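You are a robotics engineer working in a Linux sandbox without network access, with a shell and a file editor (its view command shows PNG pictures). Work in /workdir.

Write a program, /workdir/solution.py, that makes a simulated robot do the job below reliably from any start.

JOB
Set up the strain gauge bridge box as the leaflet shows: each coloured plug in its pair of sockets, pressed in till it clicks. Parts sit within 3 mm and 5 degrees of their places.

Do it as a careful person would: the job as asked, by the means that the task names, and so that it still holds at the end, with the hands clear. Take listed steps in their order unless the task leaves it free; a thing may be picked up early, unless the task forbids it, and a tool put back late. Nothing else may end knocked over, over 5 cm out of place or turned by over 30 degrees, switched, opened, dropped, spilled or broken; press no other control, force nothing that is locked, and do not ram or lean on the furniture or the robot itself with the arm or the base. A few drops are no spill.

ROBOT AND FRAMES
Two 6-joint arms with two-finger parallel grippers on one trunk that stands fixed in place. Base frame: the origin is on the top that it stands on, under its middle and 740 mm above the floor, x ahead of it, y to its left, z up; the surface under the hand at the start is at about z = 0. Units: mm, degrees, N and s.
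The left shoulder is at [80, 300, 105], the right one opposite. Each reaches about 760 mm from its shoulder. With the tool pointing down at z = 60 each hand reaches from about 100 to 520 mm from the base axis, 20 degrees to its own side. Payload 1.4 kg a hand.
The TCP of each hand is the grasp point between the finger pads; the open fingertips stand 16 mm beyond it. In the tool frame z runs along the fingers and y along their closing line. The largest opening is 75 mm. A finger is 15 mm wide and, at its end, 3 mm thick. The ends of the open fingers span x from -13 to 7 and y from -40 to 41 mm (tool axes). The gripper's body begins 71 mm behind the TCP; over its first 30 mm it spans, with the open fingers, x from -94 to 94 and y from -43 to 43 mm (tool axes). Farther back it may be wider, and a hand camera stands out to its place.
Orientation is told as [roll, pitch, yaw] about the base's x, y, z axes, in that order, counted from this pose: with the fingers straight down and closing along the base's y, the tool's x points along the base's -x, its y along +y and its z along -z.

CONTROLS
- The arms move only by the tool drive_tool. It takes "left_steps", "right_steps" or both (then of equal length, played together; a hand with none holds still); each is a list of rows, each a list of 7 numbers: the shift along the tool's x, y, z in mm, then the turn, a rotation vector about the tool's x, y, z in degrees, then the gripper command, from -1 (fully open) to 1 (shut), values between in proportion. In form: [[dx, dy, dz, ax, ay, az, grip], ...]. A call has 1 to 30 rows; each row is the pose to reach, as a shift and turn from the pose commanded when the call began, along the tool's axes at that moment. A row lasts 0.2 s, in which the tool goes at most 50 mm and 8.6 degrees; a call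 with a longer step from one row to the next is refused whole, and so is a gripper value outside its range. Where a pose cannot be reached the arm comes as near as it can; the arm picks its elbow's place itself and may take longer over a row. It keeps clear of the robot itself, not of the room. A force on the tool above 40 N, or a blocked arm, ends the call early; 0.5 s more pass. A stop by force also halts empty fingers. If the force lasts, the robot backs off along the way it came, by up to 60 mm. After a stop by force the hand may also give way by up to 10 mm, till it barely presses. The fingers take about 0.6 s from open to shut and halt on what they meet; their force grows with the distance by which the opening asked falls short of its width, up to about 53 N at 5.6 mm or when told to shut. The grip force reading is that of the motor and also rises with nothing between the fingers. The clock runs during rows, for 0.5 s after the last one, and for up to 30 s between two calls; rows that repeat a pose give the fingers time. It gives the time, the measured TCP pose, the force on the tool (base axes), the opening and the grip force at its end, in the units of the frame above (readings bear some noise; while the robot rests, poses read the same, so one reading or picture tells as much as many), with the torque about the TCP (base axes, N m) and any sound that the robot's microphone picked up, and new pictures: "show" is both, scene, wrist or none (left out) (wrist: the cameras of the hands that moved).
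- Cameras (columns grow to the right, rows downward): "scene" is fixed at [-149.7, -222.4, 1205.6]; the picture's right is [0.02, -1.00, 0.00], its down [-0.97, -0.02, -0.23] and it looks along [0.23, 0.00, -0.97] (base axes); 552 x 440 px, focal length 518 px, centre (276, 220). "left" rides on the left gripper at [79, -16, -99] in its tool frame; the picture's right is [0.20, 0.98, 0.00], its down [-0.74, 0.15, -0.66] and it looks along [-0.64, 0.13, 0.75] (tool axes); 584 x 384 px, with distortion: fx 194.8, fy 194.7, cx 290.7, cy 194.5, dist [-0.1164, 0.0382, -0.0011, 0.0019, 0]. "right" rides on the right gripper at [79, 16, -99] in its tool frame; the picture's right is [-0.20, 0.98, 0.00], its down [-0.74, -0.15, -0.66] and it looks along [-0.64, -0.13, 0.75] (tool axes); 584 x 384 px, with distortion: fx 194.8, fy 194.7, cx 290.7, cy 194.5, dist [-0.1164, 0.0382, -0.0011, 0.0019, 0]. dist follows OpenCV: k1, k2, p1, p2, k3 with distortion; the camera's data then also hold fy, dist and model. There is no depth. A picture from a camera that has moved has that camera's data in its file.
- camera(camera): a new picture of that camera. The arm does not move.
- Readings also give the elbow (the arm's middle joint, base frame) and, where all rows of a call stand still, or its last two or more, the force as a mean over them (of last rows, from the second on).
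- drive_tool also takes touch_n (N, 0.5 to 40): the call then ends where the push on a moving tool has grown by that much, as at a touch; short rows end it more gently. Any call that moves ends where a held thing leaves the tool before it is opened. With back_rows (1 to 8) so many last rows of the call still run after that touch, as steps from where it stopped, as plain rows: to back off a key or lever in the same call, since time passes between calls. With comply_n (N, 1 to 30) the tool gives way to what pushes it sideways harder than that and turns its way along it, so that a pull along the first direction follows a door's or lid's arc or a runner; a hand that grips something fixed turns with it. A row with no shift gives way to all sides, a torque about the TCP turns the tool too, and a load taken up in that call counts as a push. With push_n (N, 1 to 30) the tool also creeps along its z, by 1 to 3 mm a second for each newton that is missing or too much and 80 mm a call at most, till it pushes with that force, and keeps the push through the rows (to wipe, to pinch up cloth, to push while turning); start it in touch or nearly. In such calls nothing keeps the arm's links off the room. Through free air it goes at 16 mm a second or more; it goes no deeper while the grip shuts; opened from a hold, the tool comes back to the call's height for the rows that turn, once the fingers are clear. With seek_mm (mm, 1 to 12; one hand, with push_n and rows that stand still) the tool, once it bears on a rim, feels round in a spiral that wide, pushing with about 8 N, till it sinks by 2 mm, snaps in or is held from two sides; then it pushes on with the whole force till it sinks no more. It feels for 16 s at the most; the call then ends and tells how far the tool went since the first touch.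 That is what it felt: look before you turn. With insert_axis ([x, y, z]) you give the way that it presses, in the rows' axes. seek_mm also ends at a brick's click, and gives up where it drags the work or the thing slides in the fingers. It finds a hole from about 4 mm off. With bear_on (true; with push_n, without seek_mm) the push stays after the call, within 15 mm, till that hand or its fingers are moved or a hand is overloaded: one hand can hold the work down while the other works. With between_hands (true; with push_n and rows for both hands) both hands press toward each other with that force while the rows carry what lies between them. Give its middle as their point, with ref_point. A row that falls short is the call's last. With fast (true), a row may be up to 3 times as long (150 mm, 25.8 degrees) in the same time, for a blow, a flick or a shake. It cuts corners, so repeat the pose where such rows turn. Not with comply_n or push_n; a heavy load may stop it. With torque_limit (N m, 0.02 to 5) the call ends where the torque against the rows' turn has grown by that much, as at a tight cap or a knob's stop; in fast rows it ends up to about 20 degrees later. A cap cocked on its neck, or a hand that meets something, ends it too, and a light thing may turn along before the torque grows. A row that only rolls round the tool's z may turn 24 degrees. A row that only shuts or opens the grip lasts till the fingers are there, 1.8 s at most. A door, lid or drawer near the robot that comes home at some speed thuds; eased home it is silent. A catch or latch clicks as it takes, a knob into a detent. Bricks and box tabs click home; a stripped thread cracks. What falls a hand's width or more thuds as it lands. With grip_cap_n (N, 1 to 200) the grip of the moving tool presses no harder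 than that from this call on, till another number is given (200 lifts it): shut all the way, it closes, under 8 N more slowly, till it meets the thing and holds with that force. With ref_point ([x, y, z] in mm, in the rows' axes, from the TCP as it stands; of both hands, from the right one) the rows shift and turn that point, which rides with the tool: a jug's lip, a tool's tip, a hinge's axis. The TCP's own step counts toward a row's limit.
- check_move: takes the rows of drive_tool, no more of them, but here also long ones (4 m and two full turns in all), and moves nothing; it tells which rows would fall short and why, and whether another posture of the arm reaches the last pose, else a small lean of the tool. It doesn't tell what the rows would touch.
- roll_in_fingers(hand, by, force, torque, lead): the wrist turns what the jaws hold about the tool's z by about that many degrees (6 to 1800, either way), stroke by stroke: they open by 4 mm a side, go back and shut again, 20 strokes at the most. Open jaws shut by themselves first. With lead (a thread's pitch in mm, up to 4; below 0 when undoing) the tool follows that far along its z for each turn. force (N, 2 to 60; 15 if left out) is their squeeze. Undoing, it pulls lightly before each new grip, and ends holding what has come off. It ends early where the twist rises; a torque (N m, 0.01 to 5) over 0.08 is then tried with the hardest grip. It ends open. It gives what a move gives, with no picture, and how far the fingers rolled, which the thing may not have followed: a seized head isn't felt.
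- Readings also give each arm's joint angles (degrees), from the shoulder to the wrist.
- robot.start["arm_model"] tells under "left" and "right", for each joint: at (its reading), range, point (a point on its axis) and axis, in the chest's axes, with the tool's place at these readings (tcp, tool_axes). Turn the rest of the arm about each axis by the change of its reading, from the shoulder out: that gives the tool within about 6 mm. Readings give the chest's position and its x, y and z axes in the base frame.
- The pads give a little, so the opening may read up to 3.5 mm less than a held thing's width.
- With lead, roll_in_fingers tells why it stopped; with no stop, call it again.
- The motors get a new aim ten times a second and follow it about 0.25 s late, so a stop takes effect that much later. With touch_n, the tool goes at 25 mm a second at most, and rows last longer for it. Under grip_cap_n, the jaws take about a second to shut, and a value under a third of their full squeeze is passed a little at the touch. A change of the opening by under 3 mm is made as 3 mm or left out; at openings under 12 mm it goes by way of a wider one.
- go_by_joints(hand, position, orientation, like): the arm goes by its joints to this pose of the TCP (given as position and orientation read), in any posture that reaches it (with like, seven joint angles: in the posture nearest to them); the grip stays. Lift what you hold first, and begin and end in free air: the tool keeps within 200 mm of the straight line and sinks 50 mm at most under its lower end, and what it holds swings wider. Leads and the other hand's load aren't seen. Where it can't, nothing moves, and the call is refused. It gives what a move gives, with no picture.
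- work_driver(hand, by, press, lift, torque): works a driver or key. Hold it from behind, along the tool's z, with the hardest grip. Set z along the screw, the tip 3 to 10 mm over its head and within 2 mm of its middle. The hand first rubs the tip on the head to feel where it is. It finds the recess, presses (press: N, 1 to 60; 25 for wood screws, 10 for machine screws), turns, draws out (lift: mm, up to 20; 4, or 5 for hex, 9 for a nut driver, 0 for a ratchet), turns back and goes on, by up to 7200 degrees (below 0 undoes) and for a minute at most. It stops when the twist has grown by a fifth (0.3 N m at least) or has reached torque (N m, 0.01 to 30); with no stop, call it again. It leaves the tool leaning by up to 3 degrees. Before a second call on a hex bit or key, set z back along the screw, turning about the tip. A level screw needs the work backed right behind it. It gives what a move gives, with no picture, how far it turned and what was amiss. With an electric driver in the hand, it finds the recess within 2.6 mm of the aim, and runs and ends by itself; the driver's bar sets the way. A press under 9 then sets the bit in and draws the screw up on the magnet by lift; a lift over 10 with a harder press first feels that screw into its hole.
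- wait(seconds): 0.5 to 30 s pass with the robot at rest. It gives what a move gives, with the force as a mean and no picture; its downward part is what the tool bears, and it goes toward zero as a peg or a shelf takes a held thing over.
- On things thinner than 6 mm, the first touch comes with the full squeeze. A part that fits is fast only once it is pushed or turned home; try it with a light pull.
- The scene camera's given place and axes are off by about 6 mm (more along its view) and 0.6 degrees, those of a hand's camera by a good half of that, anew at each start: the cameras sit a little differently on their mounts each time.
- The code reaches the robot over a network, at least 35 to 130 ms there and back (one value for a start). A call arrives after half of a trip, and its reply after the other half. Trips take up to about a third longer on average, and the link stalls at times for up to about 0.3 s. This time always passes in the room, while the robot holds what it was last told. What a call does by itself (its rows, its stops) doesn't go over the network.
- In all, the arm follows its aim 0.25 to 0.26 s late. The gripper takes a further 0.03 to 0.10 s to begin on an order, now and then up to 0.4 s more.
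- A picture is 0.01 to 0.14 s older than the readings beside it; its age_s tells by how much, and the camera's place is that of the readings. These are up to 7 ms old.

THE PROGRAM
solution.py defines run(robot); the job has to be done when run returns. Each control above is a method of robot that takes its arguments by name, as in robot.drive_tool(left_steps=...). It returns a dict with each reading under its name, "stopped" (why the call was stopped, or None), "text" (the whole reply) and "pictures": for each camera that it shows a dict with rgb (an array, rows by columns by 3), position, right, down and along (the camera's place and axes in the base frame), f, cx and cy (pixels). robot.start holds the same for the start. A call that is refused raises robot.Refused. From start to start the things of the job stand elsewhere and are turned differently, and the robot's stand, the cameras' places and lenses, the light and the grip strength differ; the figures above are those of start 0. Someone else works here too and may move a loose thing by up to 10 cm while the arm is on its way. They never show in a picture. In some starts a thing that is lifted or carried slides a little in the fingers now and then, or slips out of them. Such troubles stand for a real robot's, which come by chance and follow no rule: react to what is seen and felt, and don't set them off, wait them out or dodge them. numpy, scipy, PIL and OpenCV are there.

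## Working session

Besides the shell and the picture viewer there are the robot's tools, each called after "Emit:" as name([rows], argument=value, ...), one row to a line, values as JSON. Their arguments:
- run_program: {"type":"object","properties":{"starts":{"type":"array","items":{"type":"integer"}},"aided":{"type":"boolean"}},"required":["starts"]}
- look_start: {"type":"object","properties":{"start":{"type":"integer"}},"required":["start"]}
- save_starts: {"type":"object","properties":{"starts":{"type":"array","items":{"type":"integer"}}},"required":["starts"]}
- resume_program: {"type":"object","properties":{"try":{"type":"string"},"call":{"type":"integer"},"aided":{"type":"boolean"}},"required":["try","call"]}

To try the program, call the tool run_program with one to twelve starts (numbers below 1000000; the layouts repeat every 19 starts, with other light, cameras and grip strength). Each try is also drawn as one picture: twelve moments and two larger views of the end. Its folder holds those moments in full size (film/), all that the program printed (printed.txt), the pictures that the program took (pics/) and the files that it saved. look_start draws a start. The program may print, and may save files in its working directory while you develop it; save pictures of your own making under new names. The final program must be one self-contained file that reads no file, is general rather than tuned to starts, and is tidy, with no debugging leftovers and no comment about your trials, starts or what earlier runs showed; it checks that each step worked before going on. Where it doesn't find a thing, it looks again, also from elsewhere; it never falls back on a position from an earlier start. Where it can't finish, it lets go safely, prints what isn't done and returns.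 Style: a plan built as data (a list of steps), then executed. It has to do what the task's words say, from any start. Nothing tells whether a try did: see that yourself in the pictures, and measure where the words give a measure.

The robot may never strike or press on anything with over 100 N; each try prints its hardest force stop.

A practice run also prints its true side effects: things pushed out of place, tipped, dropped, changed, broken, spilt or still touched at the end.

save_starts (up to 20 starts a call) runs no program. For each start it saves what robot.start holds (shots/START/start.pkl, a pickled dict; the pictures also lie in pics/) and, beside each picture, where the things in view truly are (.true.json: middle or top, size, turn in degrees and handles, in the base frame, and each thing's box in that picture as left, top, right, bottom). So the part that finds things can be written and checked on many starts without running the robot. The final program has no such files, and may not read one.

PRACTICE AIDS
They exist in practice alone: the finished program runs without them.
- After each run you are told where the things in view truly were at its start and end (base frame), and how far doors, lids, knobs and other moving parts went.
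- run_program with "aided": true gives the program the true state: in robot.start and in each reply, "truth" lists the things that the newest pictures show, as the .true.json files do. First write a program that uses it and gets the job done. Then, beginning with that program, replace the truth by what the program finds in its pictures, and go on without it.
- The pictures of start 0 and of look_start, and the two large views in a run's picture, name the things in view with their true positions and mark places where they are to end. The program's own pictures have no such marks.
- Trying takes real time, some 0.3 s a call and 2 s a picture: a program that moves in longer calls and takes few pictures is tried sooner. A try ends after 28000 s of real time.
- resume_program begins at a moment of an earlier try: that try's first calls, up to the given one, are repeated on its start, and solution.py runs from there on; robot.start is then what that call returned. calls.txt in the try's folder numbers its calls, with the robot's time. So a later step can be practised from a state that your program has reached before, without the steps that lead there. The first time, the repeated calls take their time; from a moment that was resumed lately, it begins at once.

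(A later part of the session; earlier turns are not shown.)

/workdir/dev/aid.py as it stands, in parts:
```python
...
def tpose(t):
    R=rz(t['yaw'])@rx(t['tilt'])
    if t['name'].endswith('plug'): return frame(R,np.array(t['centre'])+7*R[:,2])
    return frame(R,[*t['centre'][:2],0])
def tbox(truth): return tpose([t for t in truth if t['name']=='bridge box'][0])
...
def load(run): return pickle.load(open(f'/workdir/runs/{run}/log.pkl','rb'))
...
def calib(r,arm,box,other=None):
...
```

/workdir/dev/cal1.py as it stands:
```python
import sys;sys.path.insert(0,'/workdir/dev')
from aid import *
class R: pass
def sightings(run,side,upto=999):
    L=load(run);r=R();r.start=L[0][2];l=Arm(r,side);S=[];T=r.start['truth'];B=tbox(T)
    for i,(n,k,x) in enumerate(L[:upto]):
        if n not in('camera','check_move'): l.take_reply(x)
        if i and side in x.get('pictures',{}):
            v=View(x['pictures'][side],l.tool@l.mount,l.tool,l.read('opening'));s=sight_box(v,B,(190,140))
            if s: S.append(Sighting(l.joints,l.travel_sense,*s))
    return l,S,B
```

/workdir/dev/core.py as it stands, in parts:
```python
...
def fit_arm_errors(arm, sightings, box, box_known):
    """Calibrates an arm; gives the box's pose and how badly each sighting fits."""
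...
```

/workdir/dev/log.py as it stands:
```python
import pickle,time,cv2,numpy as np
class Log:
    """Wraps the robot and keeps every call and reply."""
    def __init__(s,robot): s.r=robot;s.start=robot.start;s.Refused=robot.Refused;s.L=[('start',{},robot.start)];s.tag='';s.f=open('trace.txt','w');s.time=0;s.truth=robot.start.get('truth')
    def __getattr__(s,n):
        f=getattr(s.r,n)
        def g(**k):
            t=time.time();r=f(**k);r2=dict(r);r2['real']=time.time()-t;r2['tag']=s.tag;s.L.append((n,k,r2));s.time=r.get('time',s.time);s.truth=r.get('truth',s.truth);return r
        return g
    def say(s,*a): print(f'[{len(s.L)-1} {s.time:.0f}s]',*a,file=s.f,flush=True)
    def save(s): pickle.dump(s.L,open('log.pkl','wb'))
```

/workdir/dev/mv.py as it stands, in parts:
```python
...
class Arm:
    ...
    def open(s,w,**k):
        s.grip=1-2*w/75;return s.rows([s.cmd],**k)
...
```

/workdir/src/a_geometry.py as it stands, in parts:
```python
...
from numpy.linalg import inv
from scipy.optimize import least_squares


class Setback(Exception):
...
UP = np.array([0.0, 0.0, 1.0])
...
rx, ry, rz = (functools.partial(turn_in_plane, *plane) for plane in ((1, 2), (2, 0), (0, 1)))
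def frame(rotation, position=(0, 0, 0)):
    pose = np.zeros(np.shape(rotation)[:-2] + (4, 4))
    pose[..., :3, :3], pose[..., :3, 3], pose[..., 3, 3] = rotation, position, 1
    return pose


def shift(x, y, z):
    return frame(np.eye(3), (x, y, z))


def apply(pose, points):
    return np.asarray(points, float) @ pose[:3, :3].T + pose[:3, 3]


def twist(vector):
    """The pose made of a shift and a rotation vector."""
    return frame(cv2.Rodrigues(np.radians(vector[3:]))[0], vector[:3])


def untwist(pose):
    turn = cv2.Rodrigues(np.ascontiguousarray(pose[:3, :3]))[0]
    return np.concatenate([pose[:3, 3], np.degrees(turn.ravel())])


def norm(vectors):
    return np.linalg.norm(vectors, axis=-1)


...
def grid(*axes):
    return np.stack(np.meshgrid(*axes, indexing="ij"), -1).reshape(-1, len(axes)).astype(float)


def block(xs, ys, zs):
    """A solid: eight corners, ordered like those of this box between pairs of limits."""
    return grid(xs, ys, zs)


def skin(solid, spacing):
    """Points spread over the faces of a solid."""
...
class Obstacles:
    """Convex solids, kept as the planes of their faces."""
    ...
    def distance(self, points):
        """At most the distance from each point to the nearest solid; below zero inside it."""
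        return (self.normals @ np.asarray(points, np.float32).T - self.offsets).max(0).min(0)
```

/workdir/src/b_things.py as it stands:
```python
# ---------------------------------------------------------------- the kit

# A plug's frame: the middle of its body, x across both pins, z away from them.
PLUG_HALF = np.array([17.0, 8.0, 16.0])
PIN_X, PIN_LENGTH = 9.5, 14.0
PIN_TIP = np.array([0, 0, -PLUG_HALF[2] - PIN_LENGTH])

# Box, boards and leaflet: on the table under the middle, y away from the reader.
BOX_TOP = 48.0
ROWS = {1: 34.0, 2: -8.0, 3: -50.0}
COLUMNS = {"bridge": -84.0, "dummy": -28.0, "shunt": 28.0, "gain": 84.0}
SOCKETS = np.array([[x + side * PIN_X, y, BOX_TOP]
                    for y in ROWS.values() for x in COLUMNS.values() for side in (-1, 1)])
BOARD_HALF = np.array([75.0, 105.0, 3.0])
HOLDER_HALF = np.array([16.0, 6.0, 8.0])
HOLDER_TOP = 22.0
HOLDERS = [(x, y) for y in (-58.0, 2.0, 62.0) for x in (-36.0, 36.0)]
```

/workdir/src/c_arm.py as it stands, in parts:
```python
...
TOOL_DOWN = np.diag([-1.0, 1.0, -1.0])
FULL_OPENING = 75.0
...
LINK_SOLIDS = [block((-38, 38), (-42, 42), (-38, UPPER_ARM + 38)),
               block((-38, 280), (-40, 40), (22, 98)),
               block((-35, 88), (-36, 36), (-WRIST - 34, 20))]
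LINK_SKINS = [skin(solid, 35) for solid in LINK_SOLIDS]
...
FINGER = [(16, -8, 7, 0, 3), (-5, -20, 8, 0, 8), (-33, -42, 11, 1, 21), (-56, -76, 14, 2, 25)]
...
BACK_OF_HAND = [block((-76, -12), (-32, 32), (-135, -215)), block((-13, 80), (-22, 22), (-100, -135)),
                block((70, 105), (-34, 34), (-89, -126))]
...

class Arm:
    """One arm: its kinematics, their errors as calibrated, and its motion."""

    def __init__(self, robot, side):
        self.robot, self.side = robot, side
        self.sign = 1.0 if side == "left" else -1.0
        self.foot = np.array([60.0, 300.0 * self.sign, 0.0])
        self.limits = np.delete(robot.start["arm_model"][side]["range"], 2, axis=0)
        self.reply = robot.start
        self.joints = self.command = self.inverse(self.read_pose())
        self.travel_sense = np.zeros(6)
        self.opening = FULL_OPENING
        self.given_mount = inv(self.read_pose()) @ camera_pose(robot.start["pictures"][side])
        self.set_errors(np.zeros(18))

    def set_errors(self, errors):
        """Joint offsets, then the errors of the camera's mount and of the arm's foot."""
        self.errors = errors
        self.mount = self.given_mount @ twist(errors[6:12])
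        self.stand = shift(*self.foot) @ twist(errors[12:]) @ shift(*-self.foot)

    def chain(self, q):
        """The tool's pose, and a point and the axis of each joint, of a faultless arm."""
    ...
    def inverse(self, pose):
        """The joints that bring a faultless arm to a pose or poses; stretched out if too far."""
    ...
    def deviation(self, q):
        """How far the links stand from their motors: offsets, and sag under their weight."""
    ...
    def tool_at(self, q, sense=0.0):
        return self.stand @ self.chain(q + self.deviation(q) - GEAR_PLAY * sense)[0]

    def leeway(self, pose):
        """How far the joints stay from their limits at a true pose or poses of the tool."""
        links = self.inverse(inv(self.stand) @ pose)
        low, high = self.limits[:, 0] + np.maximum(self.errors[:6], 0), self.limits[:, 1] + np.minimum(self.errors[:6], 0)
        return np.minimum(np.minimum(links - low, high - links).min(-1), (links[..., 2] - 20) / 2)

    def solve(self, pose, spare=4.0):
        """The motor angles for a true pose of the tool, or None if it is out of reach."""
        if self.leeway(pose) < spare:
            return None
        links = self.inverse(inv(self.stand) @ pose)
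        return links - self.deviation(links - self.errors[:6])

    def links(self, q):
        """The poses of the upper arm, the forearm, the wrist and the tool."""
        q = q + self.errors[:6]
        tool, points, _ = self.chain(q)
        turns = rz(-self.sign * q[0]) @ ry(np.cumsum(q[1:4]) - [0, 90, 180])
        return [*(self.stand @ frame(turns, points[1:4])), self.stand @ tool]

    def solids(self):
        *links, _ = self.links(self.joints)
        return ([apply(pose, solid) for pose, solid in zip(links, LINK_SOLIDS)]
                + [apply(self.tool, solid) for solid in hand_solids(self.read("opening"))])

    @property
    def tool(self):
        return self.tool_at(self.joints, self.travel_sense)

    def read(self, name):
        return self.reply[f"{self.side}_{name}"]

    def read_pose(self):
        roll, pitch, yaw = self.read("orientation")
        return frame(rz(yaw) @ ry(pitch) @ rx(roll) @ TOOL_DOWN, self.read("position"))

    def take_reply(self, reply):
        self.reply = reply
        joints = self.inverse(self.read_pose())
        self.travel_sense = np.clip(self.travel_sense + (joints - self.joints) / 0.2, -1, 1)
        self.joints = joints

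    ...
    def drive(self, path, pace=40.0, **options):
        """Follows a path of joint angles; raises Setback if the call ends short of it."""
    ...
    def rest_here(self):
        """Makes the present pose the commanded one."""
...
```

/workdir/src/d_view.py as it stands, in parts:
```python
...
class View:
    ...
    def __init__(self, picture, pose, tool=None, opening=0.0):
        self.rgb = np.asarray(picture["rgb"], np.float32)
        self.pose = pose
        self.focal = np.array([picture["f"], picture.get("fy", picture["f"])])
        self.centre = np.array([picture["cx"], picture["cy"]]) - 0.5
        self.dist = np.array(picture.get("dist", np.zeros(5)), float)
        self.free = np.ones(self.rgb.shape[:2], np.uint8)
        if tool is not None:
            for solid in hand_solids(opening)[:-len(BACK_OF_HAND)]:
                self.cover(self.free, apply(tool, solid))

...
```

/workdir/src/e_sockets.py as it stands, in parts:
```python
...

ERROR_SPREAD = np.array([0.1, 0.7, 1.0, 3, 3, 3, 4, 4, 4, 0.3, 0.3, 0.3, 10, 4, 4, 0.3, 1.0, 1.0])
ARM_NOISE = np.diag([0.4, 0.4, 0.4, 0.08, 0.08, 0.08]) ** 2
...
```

```bash
cd /workdir
python3 - <<'E'
p='src/c_arm.py';s=open(p).read()
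s=s.replace('''        self.joints = self.command = self.inverse(self.read_pose())
''','''        self.joints = self.command = self.first_joints = self.inverse(self.read_pose())
''')
s=s.replace('''        self.opening = FULL_OPENING
''','''        self.opening = FULL_OPENING
        self.plug = self.grasp = None
        self.sounds = []
''')
s=s.replace('''"""Joint offsets, then the errors of the camera's mount and of the arm's foot."""''','''"""Joint offsets, the error of the camera's mount, and that of the arm as a whole."""''')
s=s.replace('''        self.stand = shift(*self.foot) @ twist(errors[12:]) @ shift(*-self.foot)
''','''        read, bent = (self.chain(self.first_joints + d)[0][:3, 3] for d in (0, self.deviation(self.first_joints)))
        self.stand = shift(*read) @ twist(errors[12:]) @ shift(*-bent)
''')
a=s.index('    def links(self, q)');b=s.index('    @property')
s=s[:a]+'''    def links(self, tool):
        """The poses of the upper arm, the forearm and the wrist for a pose of the tool."""
        q = self.inverse(tool)
        return frame(rz(-self.sign * q[0]) @ ry(np.cumsum(q[1:4]) - [0, 90, 180]), self.chain(q)[1][1:4])

    def solids(self, tool=None):
        tool = self.tool if tool is None else tool
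        return ([apply(pose, solid) for pose, solid in zip(self.links(tool), LINK_SOLIDS)]
                + [apply(tool, solid) for solid in hand_solids(self.read("opening"), self.sign)])

'''+s[b:]
a=s.index('PALM =');b=s.index('class Arm')
s=s[:a]+'''

def gripper_solids(opening):
    """The convex parts of fingers and palm, in the tool frame."""
    solids = [block((-100, 8), (-46, 46), (-56, -90)), block((-75, -13), (-31, 31), (-90, -135))]
    for side in (-1, 1):
        rings = [grid((back, front), (side * (opening / 2 + inner), side * (opening / 2 + outer)), [z])
                 for z, back, front, inner, outer in FINGER]
        solids += [np.vstack(pair) for pair in zip(rings, rings[1:])]
        solids.append(block((-100, 14), (side * (opening / 2 + 2), side * (opening / 2 + 25)), (-54, -66)))
    return solids


def hand_solids(opening, sign):
    """The gripper with its motor, the camera's bracket and the camera."""
    return gripper_solids(opening) + [block((-76, -12), (-32, 32), (-135, -215)),
                                      block((-13, 80), (-22, 22), (-100, -135)),
                                      block((70, 105), (-34 * sign, -2 * sign), (-89, -126))]


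@functools.cache
def hand_skin(opening, sign):
    return np.vstack([skin(solid, min(5 - solid[:, 2].mean() / 4, 24)) for solid in hand_solids(opening, sign)])


'''+s[b:]
s=s.replace('''        self.reply = reply
        joints''','''        self.reply = reply
        self.sounds.append(reply.get("heard") or "")
        joints''')
open(p,'w').write(s)
p='src/d_view.py';s=open(p).read()
s=s.replace('hand_solids(opening)[:-len(BACK_OF_HAND)]','gripper_solids(opening)');open(p,'w').write(s)
p='src/e_sockets.py';s=open(p).read()
s=s.replace('0.3, 0.3, 0.3, 10, 4, 4, 0.3, 1.0, 1.0]','0.3, 0.3, 0.3, 1.5, 1.5, 1.2, 0.3, 1.0, 1.0]').replace('3, 3, 3, 4, 4, 4,','3, 3, 3, 4, 4, 6,');open(p,'w').write(s)
p='src/b_things.py';s=open(p).read()
s='''# ---------------------------------------------------------------- the kit

# A plug's frame: the middle of its body, x across both pins, z away from them.
PLUG_HALF = np.array([17.0, 8.0, 16.0])
PIN_X, PIN_LENGTH = 9.5, 14.0
PLUG_BODY = block((-17, 17), (-8, 8), (-16, 16))
PLUG_PINS = block((-11.5, 11.5), (-2, 2), (-30, -16))
PLUG_SKIN = np.vstack([skin(PLUG_BODY, 9), skin(PLUG_PINS, 9)])
HALF_TURN = frame(rz(180))

# Box, boards and leaflet: on the table under the middle, y away from the reader.
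BOX_TOP = 48.0
BOX = block((-128, 128), (-75, 75), (0, BOX_TOP))
ROWS = {1: 34.0, 2: -8.0, 3: -50.0}
COLUMNS = {"bridge": -84.0, "dummy": -28.0, "shunt": 28.0, "gain": 84.0}
SOCKETS = np.array([[x + side * PIN_X, y, BOX_TOP]
                    for y in ROWS.values() for x in COLUMNS.values() for side in (-1, 1)])
BOARD = block((-75, 75), (-105, 105), (0, 6))
HOLDER = block((-16, 16), (-6, 6), (6, 22))
HOLDERS = grid((-36, 36), (-58, 2, 62), [0])
LEAFLET = np.array([[x, y, z] for x in (-210, 210) for y, z in ((-96, 0), (42, 265), (96, 0), (48, 265))], float)

TABLE = block((-1500, 1500), (-1500, 1500), (-100, 0))
STAND = [block((-22, 22), (-22, 22), (0, 1200)), block((-32, 32), (-32, 32), (0, 70)),
         block((-46, 46), (-46, 46), (0, 25)),
         *(block((22, 98), (y - half, y + half), (0, top)) for y in (-300, 300) for half, top in ((100, 20), (40, 80)))]


@dataclass(eq=False)
class Plug:
    colour: str
    pose: np.ndarray


class Bench:
    """What is known of the things on the table."""

    def __init__(self):
        self.box = self.leaflet = None
        self.boards = []
        self.loose = []
        self.plugged = {}

    def seat(self, pair):
        row, column = pair
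        return self.box @ shift(COLUMNS[column], ROWS[row], BOX_TOP + PLUG_HALF[2])

    def solids(self, but=None):
        """All that a hand must keep off; whole regions as long as the table is not mapped."""
        if self.leaflet is None:
            behind = self.box if self.box is not None else frame(rz(-90), (280, -200, 0))
            return [TABLE + 70 * UP, *STAND, apply(behind, LEAFLET * [1.6, 1.3, 1.1] + [0, 250, 0])]
        solids = [TABLE, *STAND, apply(self.box, BOX), apply(self.leaflet, LEAFLET)]
        solids += [apply(board, solid) for board in self.boards for solid in (BOARD, *(HOLDER + HOLDERS[:, None]))]
        solids += [apply(self.seat(pair), PLUG_BODY) for pair in self.plugged if pair != but]
        return solids + [apply(plug.pose, solid) for plug in self.loose if plug is not but
                         for solid in (PLUG_BODY, PLUG_PINS)]


'''
open(p,'w').write(s)
p='src/a_geometry.py';s=open(p).read()
s=s.replace('least_squares\n','least_squares\nfrom scipy.sparse.csgraph import dijkstra\n');open(p,'w').write(s)
E
cat > src/h_space.py <<'E'
# ---------------------------------------------------------------- finding a way

LEVERS = np.array([7.0, 7.0, 5.5, 4.0, 3.0, 1.6])
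UPPER_ARM_BULK = Obstacles(LINK_SOLIDS[:1])
PARKED = {"left": np.array([-5.0, -35, 105, 75, 90, 0]), "right": np.array([-25.0, -35, 105, 75, 90, 0])}


class Space:
    """The room that an arm has among solids, with a given opening and what it holds."""

    def __init__(self, arm, solids, opening, grasp=None):
        self.arm, self.obstacles = arm, Obstacles(solids)
        self.hand = hand_skin(round(opening), arm.sign)
        if grasp is not None:
            self.hand = np.vstack([self.hand, apply(inv(grasp.tool), PLUG_SKIN)])
        self.padding = np.clip(0.06 * norm(self.hand) - 1.5, 0, 6)

    def clearance(self, tool):
        """The smallest gap at a pose of the tool, less a padding that grows away from the fingertips."""
        hand = apply(tool, self.hand)
        gap = (self.obstacles.distance(hand) - self.padding).min()
        if gap < -30:
            return gap
        upper, *others = self.arm.links(tool)
        links = np.vstack([apply(pose, points) for pose, points in zip(others, LINK_SKINS[1:])])
        own = UPPER_ARM_BULK.distance(apply(inv(upper), hand)).min()
        return min(gap, self.obstacles.distance(links).min() - 8, own - 6)

    def clear_line(self, start, goal, gap):
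        move = untwist(inv(start) @ goal)
        poses = [start @ twist(move * part) for part in (0, 1, 0.15, 0.35, 0.65)]
        return all(self.arm.leeway(pose) > 2 and self.clearance(pose) > gap for pose in poses)

    def route(self, start, goal, margin, rng):
        """Postures that lead from one posture to another with a margin, or None."""
        ends = [(q, self.clearance(self.arm.tool_at(q)) - 2) for q in (start, goal)]
        stops = [start, goal, *self.ways_out(start), *self.ways_out(goal)]

        @functools.cache
        def passable(i, j):
            count = int(norm((stops[i] - stops[j]) * LEVERS) / 20) + 3
            return all(self.clearance(self.arm.tool_at(q))
                       > min(margin, *(gap + 0.08 * norm((q - end) * LEVERS) for end, gap in ends))
                       for q in rng.permutation(np.linspace(stops[i], stops[j], count)))

        for _ in range(3):
            lengths = norm((np.array(stops)[:, None] - stops) * LEVERS) + 40
            while (previous := dijkstra(lengths, indices=1, return_predecessors=True)[1])[0] >= 0:
                way = [0]
                while way[-1] != 1:
                    way.append(previous[way[-1]])
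                blocked = next((leg for leg in zip(way, way[1:]) if not passable(*sorted(leg))), None)
                if blocked is None:
                    return [stops[i] for i in way[1:]]
                lengths[blocked] = lengths[blocked[::-1]] = 0
            stops += list(rng.uniform(np.minimum(np.minimum(start, goal), [-20, -45, 70, 20, 60, -30]),
                                      np.maximum(np.maximum(start, goal), [20, 0, 110, 80, 120, 30]), (12, 6)))
        return None

    def ways_out(self, q):
        """Postures above and behind a posture."""
        tool = self.arm.tool_at(q)
        lifted = [self.arm.solve(pose, 2) for pose in (shift(0, 0, 50) @ tool, shift(0, 0, 110) @ tool,
                                                       tool @ shift(0, 0, -60))]
        drawn_in = [q[0], min(q[1] - 5, -20), 105, 65]
        return [*(p for p in lifted if p is not None), q - [0, 14, 0, 0, 0, 0],
                np.array([*drawn_in, *q[4:]]), np.array([*drawn_in, 90, 0])]


# ---------------------------------------------------------------- grasps

@dataclass(eq=False)
class Grasp:
    """The tool's pose in the frame of a plug, and the width between the fingers."""
    tool: np.ndarray
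    width: float
    cost: float = 0.0


FACES_APART, SIDES_APART, ENDS_APART = 16.0, 34.0, 46.0
PAD = shift(0, 0, -11)


def top_grasps():
    """By the faces, from the top end: these leave room to plug in. The straightest come first."""
    return [Grasp(frame(TOOL_DOWN @ ry(lean) @ rz(roll), (0, 0, 6)) @ PAD, FACES_APART, abs(lean) / 8)
            for lean in (0, 8, -8, 16, -16, 24, -24, 32, -32) for roll in (0, 180)]


def side_grasps():
    """By the narrow sides from any direction, or at a pinch by the top end and one pin."""
    grasps = []
    for angle, roll, skew in itertools.product(range(0, 360, 10), (0, 180), (0, -7, 7, -14, 14)):
        turn = ry(angle) @ rx(skew) @ rz(roll)
        for back in (0, 2, 4, 7):
            pad, cost = PAD @ shift(0, 0, -back), (skew / 6) ** 2 + back ** 2 / 12 + abs(angle % 180 - 90) / 30
            grasps += [Grasp(frame(TOOL_DOWN @ rz(90) @ turn, (0, 0, z)) @ pad, SIDES_APART, cost + abs(z + 7) / 20)
                       for z in (-7, -3, 3, 8)]
            if abs(angle % 180 - 90) > 35:
                grasps += [Grasp(frame(rx(90) @ TOOL_DOWN @ turn, (x, 0, -7)) @ pad, ENDS_APART, cost + 6)
                           for x in (-PIN_X, PIN_X)]
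    return grasps


def gap_between_hands(giver, given, taker, taken):
    """How near two hands come while one takes a plug from the other."""
    return min(Obstacles([apply(given.tool, solid) for solid in hand_solids(given.width + extra, giver.sign)])
               .distance(apply(taken.tool, hand_skin(round(taken.width + 12 - extra), taker.sign))).min()
               for extra in (0, 12))


E
./build.sh; cat > t.py <<'E'
import sys;sys.path.insert(0,'/workdir/dev')
from aid import *
import json,glob,time
class R: pass
def bench_of(s):
    T={}
    for f in glob.glob(f'/workdir/shots/{s}/pics/*.true.json'):
        d=json.load(open(f))
        for t in (d if isinstance(d,list) else d['things']): T[(t['name'],tuple(t['centre']))]=t
    b=Bench()
    for t in T.values():
        n=t['name']
        if n=='bridge box':b.box=tpose(t)
        elif n=='leaflet':b.leaflet=frame(rz(t['yaw']),[*t['centre'][:2],0])
        elif n.endswith('board'):b.boards.append(tpose(t))
        else:b.loose.append(Plug(n.split()[0],tpose(t)))
    return b
if __name__=='__main__':
  for s in range(19):
    r=R();r.start=pickle.load(open(f'shots/{s}/start.pkl','rb'));A=[Arm(r,'right'),Arm(r,'left')];b=bench_of(s);b.loose=[];o=[]
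    for a in A:a.joints=PARKED[a.side]
    for row in ROWS:
        for c in COLUMNS:
            if (row,c)==(3,'dummy'):continue
            best='--'
            for a,x in((A[0],A[1]),(A[1],A[0])):
                sp=Space(a,b.solids()+x.solids(),26)
                g=next((g for g in top_grasps() if a.leeway(b.seat((row,c))@g.tool)>8 and sp.clear_line(b.seat((row,c))@g.tool,shift(0,0,52)@b.seat((row,c))@g.tool,2)),None)
                if g: best=f'{a.side[0]}{g.cost:.0f}:{sp.clearance(b.seat((row,c))@g.tool):.0f}';break
            o.append(best);b.plugged[row,c]=1
    print(s,len(b.boards),b.leaflet is not None,*o)
E
python3 t.py; cp t.py dev/lay.py
```

```text
0 2 True r0:17 r0:17 r0:17 r0:17 r0:12 r0:12 r0:12 r0:12 r0:12 r0:12 r0:12
1 2 True r0:17 r0:17 r0:17 r0:17 r0:12 r0:12 r0:12 r0:12 r0:12 r0:12 r0:12
2 2 True r0:17 r0:17 r0:17 r0:17 r0:12 r0:12 r0:12 r0:12 r0:12 r0:12 r0:12
3 2 True r0:17 r0:17 r0:17 r0:17 r0:12 r0:12 r0:12 r0:12 r0:12 r0:12 r0:12
4 2 True r0:17 r0:13 r0:17 r0:17 r0:12 r0:12 r0:12 r0:12 r0:12 r0:12 r0:12
5 2 True r0:17 r0:17 r0:17 r0:17 r0:12 r0:12 r0:12 r0:12 r0:12 r0:12 r0:12
6 2 True r0:17 r0:13 r0:17 r0:17 r0:12 r0:12 r0:12 r0:12 r0:12 r0:12 r0:12
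7 2 True r0:17 r0:17 r0:17 r0:17 r0:12 r0:12 r0:12 r0:12 r0:12 r0:12 r0:12
8 2 True r0:17 r0:13 r0:17 r0:17 r0:12 r0:12 r0:12 r0:12 r0:12 r0:12 r0:12
9 2 True r0:17 r0:13 r0:17 r0:17 r0:12 r0:12 r0:12 r0:12 r0:12 r0:12 r0:12
10 2 True r0:17 r0:13 r0:13 r0:17 r0:12 r0:12 r0:12 r0:12 r0:12 r0:12 r0:12
11 2 True r0:17 r0:17 r0:17 r0:17 r0:12 r0:12 r0:12 r0:12 r0:12 r0:12 r0:12
12 2 True r0:17 r0:17 r0:17 r1:16 r0:12 r0:12 r0:12 r0:12 r0:12 r0:12 r0:12
13 2 True r1:16 r0:13 r0:13 r0:13 r1:11 r0:12 r0:12 r0:12 r0:12 r0:12 r0:12
14 2 True r0:17 r0:17 r0:17 r0:17 r0:12 r0:12 r0:12 r0:12 r0:12 r0:12 r0:12
15 2 True r0:17 r0:13 r0:17 r0:17 r0:12 r0:12 r0:12 r0:12 r0:12 r0:12 r0:12
16 2 True r1:16 r0:13 r0:13 r0:13 r1:11 r0:12 r0:12 r0:12 r0:12 r0:12 r0:12
17 2 True r0:17 r0:17 r0:17 r0:17 r0:12 r0:12 r0:12 r0:12 r0:12 -- --
18 2 True r0:17 r0:17 r0:17 r0:17 r0:12 r0:12 r0:12 r0:12 r0:12 r0:12 r0:12
```

```bash
cd /workdir && cat > solution.py <<'E'
import sys;sys.path.insert(0,'/workdir/dev')
from aid import *
def run(robot):
    r=Log(robot)
    try: body(r)
    except Setback as e: r.say(e)
    finally: r.save()
def body(r):
    a=Arm(r,'right');a.rest_here();B=tbox(r.truth);a.opening=26
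    a.drive([a.command+[0,-15,5,0,0,0]]);calib(r,a,B);r.say(a.first_joints)
    for roll in(90,-90,0):
        a.drive([np.array([0,-15,110,80,90,-roll*1.])]);T0=a.chain(a.command)[0]
        for z in(12,50,80,110,135):
          o=[]
          for lean in(0,-20,20) if roll else(0,15,30):
            lo,hi=50,210
            P=lambda x:frame(TOOL_DOWN@rz(-roll)@ry(lean),(60+x,-300,z))
            for k in range(6):
                m=(lo+hi)/2;t=r.check_move(right_steps=[untwist(inv(T0)@P(m)).tolist()+[1-2*26/75]])['text']
                if 'body' in t:lo=m
                else:hi=m
            T=P(hi);U=a.tool_at(a.inverse(T));c=lambda T:UPPER_ARM_BULK.distance(apply(inv(a.links(T)[0])@T,hand_skin(26,-1.)))
            o.append(f'{hi:.0f} read {c(T).min():.0f} true {c(U).min():.0f} {hand_skin(26,-1.)[c(T).argmin()].round()}')
          r.say(roll,z,' | '.join(o))
E
```

```text
(no output)
```

Emit:
run_program(starts=[16,7], aided=true)

```text
start 16: the program ran to its end; ended at 57 s after 294 calls; force stops 0; side effects: none; picture: runs/015_start16/film.png
truly, at the start (base frame, mm): bridge box middle [258.0, -44.0, 24.0], turned -83.0 degrees; black link plug middle [312.0, 154.0, 31.0], turned -90.0 degrees; blue dummy plug middle [312.0, -264.0, 31.0], turned -90.0 degrees; yellow shunt plug middle [570.0, 206.0, 8.0], turned -46.0 degrees; white gain plug middle [394.0, 41.0, 8.0], turned 133.0 degrees; black link plug middle [201.0, -375.0, 13.0], turned -154.0 degrees; green dummy plug middle [37.0, 121.0, 8.0], turned -62.0 degrees; red shunt plug middle [206.0, -234.0, 14.0], turned -4.0 degrees; orange gain plug middle [312.0, 226.0, 31.0], turned -90.0 degrees; black link plug middle [495.0, 214.0, 8.0], turned -2.0 degrees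; red shunt plug middle [312.0, -336.0, 31.0], turned -90.0 degrees; white gain plug middle [313.0, -454.0, 8.0], turned -151.0 degrees; resistor board middle [310.0, -300.0, 11.0], turned -90.0 degrees; plug board middle [310.0, 190.0, 11.0], turned -90.0 degrees; leaflet middle [550.0, -55.0, 133.0], turned -90.0 degrees
truly, at the end (base frame, mm): bridge box middle [258.0, -44.0, 24.0], turned -83.0 degrees; black link plug middle [312.0, 154.0, 31.0], turned -90.0 degrees; blue dummy plug middle [312.0, -264.0, 31.0], turned -90.0 degrees; yellow shunt plug middle [570.0, 206.0, 8.0], turned -46.0 degrees; white gain plug middle [394.0, 41.0, 8.0], turned 133.0 degrees; black link plug middle [201.0, -375.0, 13.0], turned -154.0 degrees; green dummy plug middle [37.0, 121.0, 8.0], turned -62.0 degrees; red shunt plug middle [206.0, -234.0, 14.0], turned -4.0 degrees; orange gain plug middle [312.0, 226.0, 31.0], turned -90.0 degrees; black link plug middle [495.0, 214.0, 8.0], turned -2.0 degrees; red shunt plug middle [312.0, -336.0, 31.0], turned -90.0 degrees; white gain plug middle [313.0, -454.0, 8.0], turned -151.0 degrees; resistor board middle [310.0, -300.0, 11.0], turned -90.0 degrees; plug board middle [310.0, 190.0, 11.0], turned -90.0 degrees; leaflet middle [550.0, -55.0, 133.0], turned -90.0 degrees

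start 7: the program ran to its end; ended at 49 s after 294 calls; force stops 0; side effects: none; picture: runs/015_start7/film.png
truly, at the start (base frame, mm): bridge box middle [297.0, -241.0, 24.0], turned -87.0 degrees; black link plug middle [312.0, -46.0, 31.0], turned -90.0 degrees; blue dummy plug middle [328.0, -461.0, 31.0], turned -99.0 degrees; yellow shunt plug middle [168.0, 115.0, 8.0], turned -45.0 degrees; white gain plug middle [245.0, -11.0, 14.0], turned -81.0 degrees; black link plug middle [341.0, -401.0, 10.0], turned 15.0 degrees; green dummy plug middle [472.0, 3.0, 8.0], turned -151.0 degrees; red shunt plug middle [157.0, -376.0, 8.0], turned -167.0 degrees; orange gain plug middle [312.0, 26.0, 31.0], turned -90.0 degrees; black link plug middle [420.0, -69.0, 13.0], turned 92.0 degrees; red shunt plug middle [317.0, -532.0, 31.0], turned -99.0 degrees; white gain plug middle [412.0, -567.0, 14.0], turned -147.0 degrees; resistor board middle [321.0, -496.0, 11.0], turned -99.0 degrees; plug board middle [310.0, -10.0, 11.0], turned -90.0 degrees; leaflet middle [574.0, -272.0, 133.0], turned -90.0 degrees
truly, at the end (base frame, mm): bridge box middle [297.0, -241.0, 24.0], turned -87.0 degrees; black link plug middle [312.0, -46.0, 31.0], turned -90.0 degrees; blue dummy plug middle [328.0, -461.0, 31.0], turned -99.0 degrees; yellow shunt plug middle [168.0, 115.0, 8.0], turned -45.0 degrees; white gain plug middle [245.0, -11.0, 14.0], turned -81.0 degrees; black link plug middle [341.0, -401.0, 10.0], turned 15.0 degrees; green dummy plug middle [472.0, 3.0, 8.0], turned -151.0 degrees; red shunt plug middle [157.0, -376.0, 8.0], turned -167.0 degrees; orange gain plug middle [312.0, 26.0, 31.0], turned -90.0 degrees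; black link plug middle [420.0, -69.0, 13.0], turned 92.0 degrees; red shunt plug middle [317.0, -532.0, 31.0], turned -99.0 degrees; white gain plug middle [412.0, -567.0, 14.0], turned -147.0 degrees; resistor board middle [321.0, -496.0, 11.0], turned -99.0 degrees; plug board middle [310.0, -10.0, 11.0], turned -90.0 degrees; leaflet middle [574.0, -272.0, 133.0], turned -90.0 degrees
```

```bash
cd /workdir && cat runs/015*/trace.txt | tr -s ' ' | sed 's/\. / /g'
```

```text
[20 24s] cal right 9 [1.34 1.5 0.9 1.26 0.76 0.88 0.46 1.84 0.79] [-0 -0.4 -1.2 3.9 0.17 0.62 1.43 0.83 -4.64 -0.16 -0 -0.04 -1.79 -0.49 0.18 -0.23 -0.2 -0.19]
[20 24s] [ 0.43 25.99 73.64 81.66 89.79 0.43]
[39 28s] 90 12 105 read -12 true -9 [ 8 46 -90.] | 108 read -5 true -4 [-57 46 -73.] | 95 read -10 true -11 [ 8 46 -90.]
[57 28s] 90 50 105 read -12 true -10 [ 8 46 -56.] | 108 read -5 true -4 [ 8 46 -56.] | 100 read -12 true -8 [ 8 46 -56.]
[75 28s] 90 80 95 read -9 true -9 [ 2 31 -26.] | 98 read -3 true -4 [ 10 31 -26.] | 92 read -7 true -4 [ -7 34 -33.]
[93 28s] 90 110 85 read -9 true -11 [-0 18 7.] | 52 read -29 true -31 [-1 19 4.] | 52 read -26 true -22 [ 11 34 -33.]
[111 28s] 90 135 52 read -21 true -21 [-4 16 16.] | 52 read -18 true -23 [ 7 16 16.] | 52 read -19 true -15 [ 10 28 -19.]
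[131 40s] -90 12 112 read -6 true -1 [ 8 -46 -90.] | 110 read -5 true -3 [-57 -46 -73.] | 102 read -8 true -6 [ 8 -46 -73.]
[149 40s] -90 50 108 read -10 true -7 [ 8 -46 -56.] | 108 read -5 true -3 [ 8 -46 -56.] | 102 read -11 true -5 [ 8 -46 -56.]
[167 40s] -90 80 95 read -9 true -8 [ 2 -31 -26.] | 98 read -3 true -3 [ 10 -31 -26.] | 90 read -9 true -7 [ -7 -34 -33.]
[185 40s] -90 110 85 read -9 true -10 [ -0 -18 7.] | 52 read -29 true -31 [ -1 -19 4.] | 52 read -26 true -22 [ 11 -34 -33.]
[203 40s] -90 135 52 read -21 true -21 [ -4 -16 16.] | 52 read -18 true -22 [ 7 -16 16.] | 52 read -19 true -16 [ 10 -28 -19.]
[222 50s] 0 12 165 read 1 true 7 [105 34 -89.] | 135 read -2 true 4 [105 34 -89.] | 108 read -5 true 2 [105 34 -89.]
[240 50s] 0 50 152 read -3 true 1 [105 34 -89.] | 115 read -14 true -10 [105 18 -89.] | 95 read -15 true -9 [105 18 -89.]
[258 50s] 0 80 122 read -15 true -13 [105 18 -89.] | 98 read -18 true -15 [105 18 -89.] | 88 read -15 true -11 [105 18 -89.]
[276 50s] 0 110 95 read -17 true -16 [105 18 -89.] | 78 read -18 true -16 [105 18 -89.] | 52 read -25 true -22 [105 2 -89.]
[294 50s] 0 135 52 read -19 true -20 [105 18 -89.] | 52 read -17 true -16 [105 18 -89.] | 52 read -17 true -14 [105 18 -89.]
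[20 24s] cal right 9 [26.39 20.08 39.41 77.2 33.23 29.26 89.48 42.91 23.31] [ -0.01 -0.54 -5.14 4.92 0.28 -4.31 7.18 -4.06 -18.35 -0.33 0.43 0.17 9.93 0.5 -13.88 0.93 0.38 -0.57]
[20 24s] [-46.81 4.23 101.08 74.46 90.63 -46.71]
[39 28s] 90 12 105 read -12 true 2 [ 8 46 -90.] | 108 read -5 true 3 [-57 46 -73.] | 95 read -10 true 7 [ 8 46 -90.]
[57 28s] 90 50 105 read -12 true -2 [ 8 46 -56.] | 108 read -5 true 5 [ 8 46 -56.] | 100 read -12 true 5 [ 8 46 -56.]
[75 28s] 90 80 95 read -9 true -3 [ 2 31 -26.] | 98 read -3 true 3 [ 10 31 -26.] | 92 read -7 true 3 [ -7 34 -33.]
[93 28s] 90 110 82 read -12 true -5 [-0 18 7.] | 52 read -29 true -25 [-1 19 4.] | 52 read -26 true -18 [ 11 34 -33.]
[111 28s] 90 135 52 read -21 true -21 [-4 16 16.] | 52 read -18 true -22 [ 7 16 16.] | 52 read -19 true -12 [ 10 28 -19.]
[131 38s] -90 12 112 read -6 true 5 [ 8 -46 -90.] | 112 read -5 true 9 [-57 -46 -73.] | 102 read -8 true 6 [ 8 -46 -73.]
[149 38s] -90 50 108 read -10 true -5 [ 8 -46 -56.] | 108 read -5 true 3 [ 8 -46 -56.] | 102 read -11 true -0 [ 8 -46 -56.]
[167 38s] -90 80 95 read -9 true -6 [ 2 -31 -26.] | 98 read -3 true -0 [ 10 -31 -26.] | 90 read -9 true -4 [ -7 -34 -33.]
[185 38s] -90 110 85 read -9 true -8 [ -0 -18 7.] | 52 read -29 true -29 [ -1 -19 4.] | 52 read -26 true -23 [ 11 -34 -33.]
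[203 38s] -90 135 52 read -21 true -23 [ -4 -16 16.] | 52 read -18 true -26 [ 7 -16 16.] | 52 read -19 true -17 [ 10 -28 -19.]
[222 45s] 0 12 165 read 1 true 21 [105 34 -89.] | 135 read -2 true 19 [105 34 -89.] | 108 read -5 true 17 [105 34 -89.]
[240 45s] 0 50 150 read -5 true 6 [105 34 -89.] | 115 read -14 true -2 [105 18 -89.] | 95 read -15 true 0 [105 18 -89.]
[258 45s] 0 80 122 read -15 true -11 [105 18 -89.] | 98 read -18 true -12 [105 18 -89.] | 88 read -15 true -5 [105 18 -89.]
[276 45s] 0 110 95 read -17 true -17 [105 18 -89.] | 75 read -19 true -17 [105 18 -89.] | 52 read -25 true -21 [105 2 -89.]
[294 45s] 0 135 52 read -19 true -24 [105 18 -89.] | 52 read -17 true -19 [105 18 -89.] | 52 read -17 true -15 [105 18 -89.]
```

```bash
cd /workdir
cat > t.py <<'E'
import sys;sys.path.insert(0,'/workdir/dev')
from cal1 import *
L=load('015_start7');print([(i,t['centre'],t['yaw']) for i,x in enumerate(L[:21]) if x[0]=='camera' for t in x[2]['truth'] if t['name']=='bridge box'][::2])
l,S,B=sightings('015_start7','right',21)
for k in range(5):
    b,m=fit_arm_errors(l,S,B,False);print(m,l.errors[12:],untwist(inv(B)@b));S.pop(m.argmax())
a,T,y=pickle.load(open('dev/self.pkl','rb'));r=R();r.start=L[0][2];a=Arm(r,'right')
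for hx,hy,z0 in((28,40,-28),(30,36,-30),(30,44,-30),(26,36,-40)):
    O=Obstacles([block((-hx,hx),(-hy,hy),(z0,300))]);F=Obstacles(STAND)
    c=np.array([min(O.distance(apply(inv(a.links(t)[0])@t,hand_skin(50,-1.))).min(),F.distance(apply(t,hand_skin(50,-1.))).min()-4) for t in T]);print(np.sort(c[~y])[-12:].round(),np.sort(c[y])[:12].round())
E
python3 t.py
```

```text
[(4, [297.0, -241.0, 24.0], -87.0), (8, [297.0, -241.0, 24.0], -87.0), (12, [297.0, -241.0, 24.0], -87.0), (16, [297.0, -241.0, 24.0], -87.0), (20, [297.0, -241.0, 24.0], -87.0)]
[26.83 19.84 39.12 76.86 32.48 29.64 89.44 43.89 23.47] [  0.     0.   -13.63   0.79   0.36   0.02] [ -0.2  -13.25   0.     0.     0.     0.3 ]
[23.29 21.03 32.03 80.18 23.94  8.17 30.65  8.77] [ 0.   -0.   -8.83  0.21 -0.36 -0.02] [-3.31 -8.76  0.    0.    0.   -0.92]
[1.37 0.71 1.3  2.01 0.85 1.15 1.11] [ 0.   -0.   -2.71 -0.08 -1.09  0.01] [-1.31 -2.49  0.    0.    0.   -0.27]
[1.2  0.62 0.73 0.99 0.91 1.32] [ 0.   -0.   -1.77 -0.16 -1.1   0.01] [-1.67 -2.63  0.    0.    0.   -0.3 ]
[0.76 0.72 0.47 0.86 0.97] [ 0.   -0.   -1.13 -0.21 -1.01  0.02] [-1.2  -2.64  0.    0.    0.   -0.42]
[ 6.  6.  7.  7.  7.  7.  7. 11. 15. 15. 17. 19.] [-7. -7. -6. -6. -5. -4. -4. -4. -4. -4. -4. -3.]
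[ 5.  5.  5.  6.  6.  7.  7.  9. 13. 13. 15. 17.] [-8. -8. -8. -7. -6. -6. -6. -4. -4. -3. -3. -3.]
[ 4.  5.  5.  5.  5.  5.  6.  9. 13. 13. 15. 17.] [-11. -10.  -8.  -8.  -8.  -7.  -7.  -6.  -6.  -6.  -6.  -6.]
[ 5.  6.  6.  8.  8.  8.  8. 10. 11. 13. 14. 18.] [-7. -5. -4. -4. -3. -3. -2. -2. -2. -2. -1. -0.]
```

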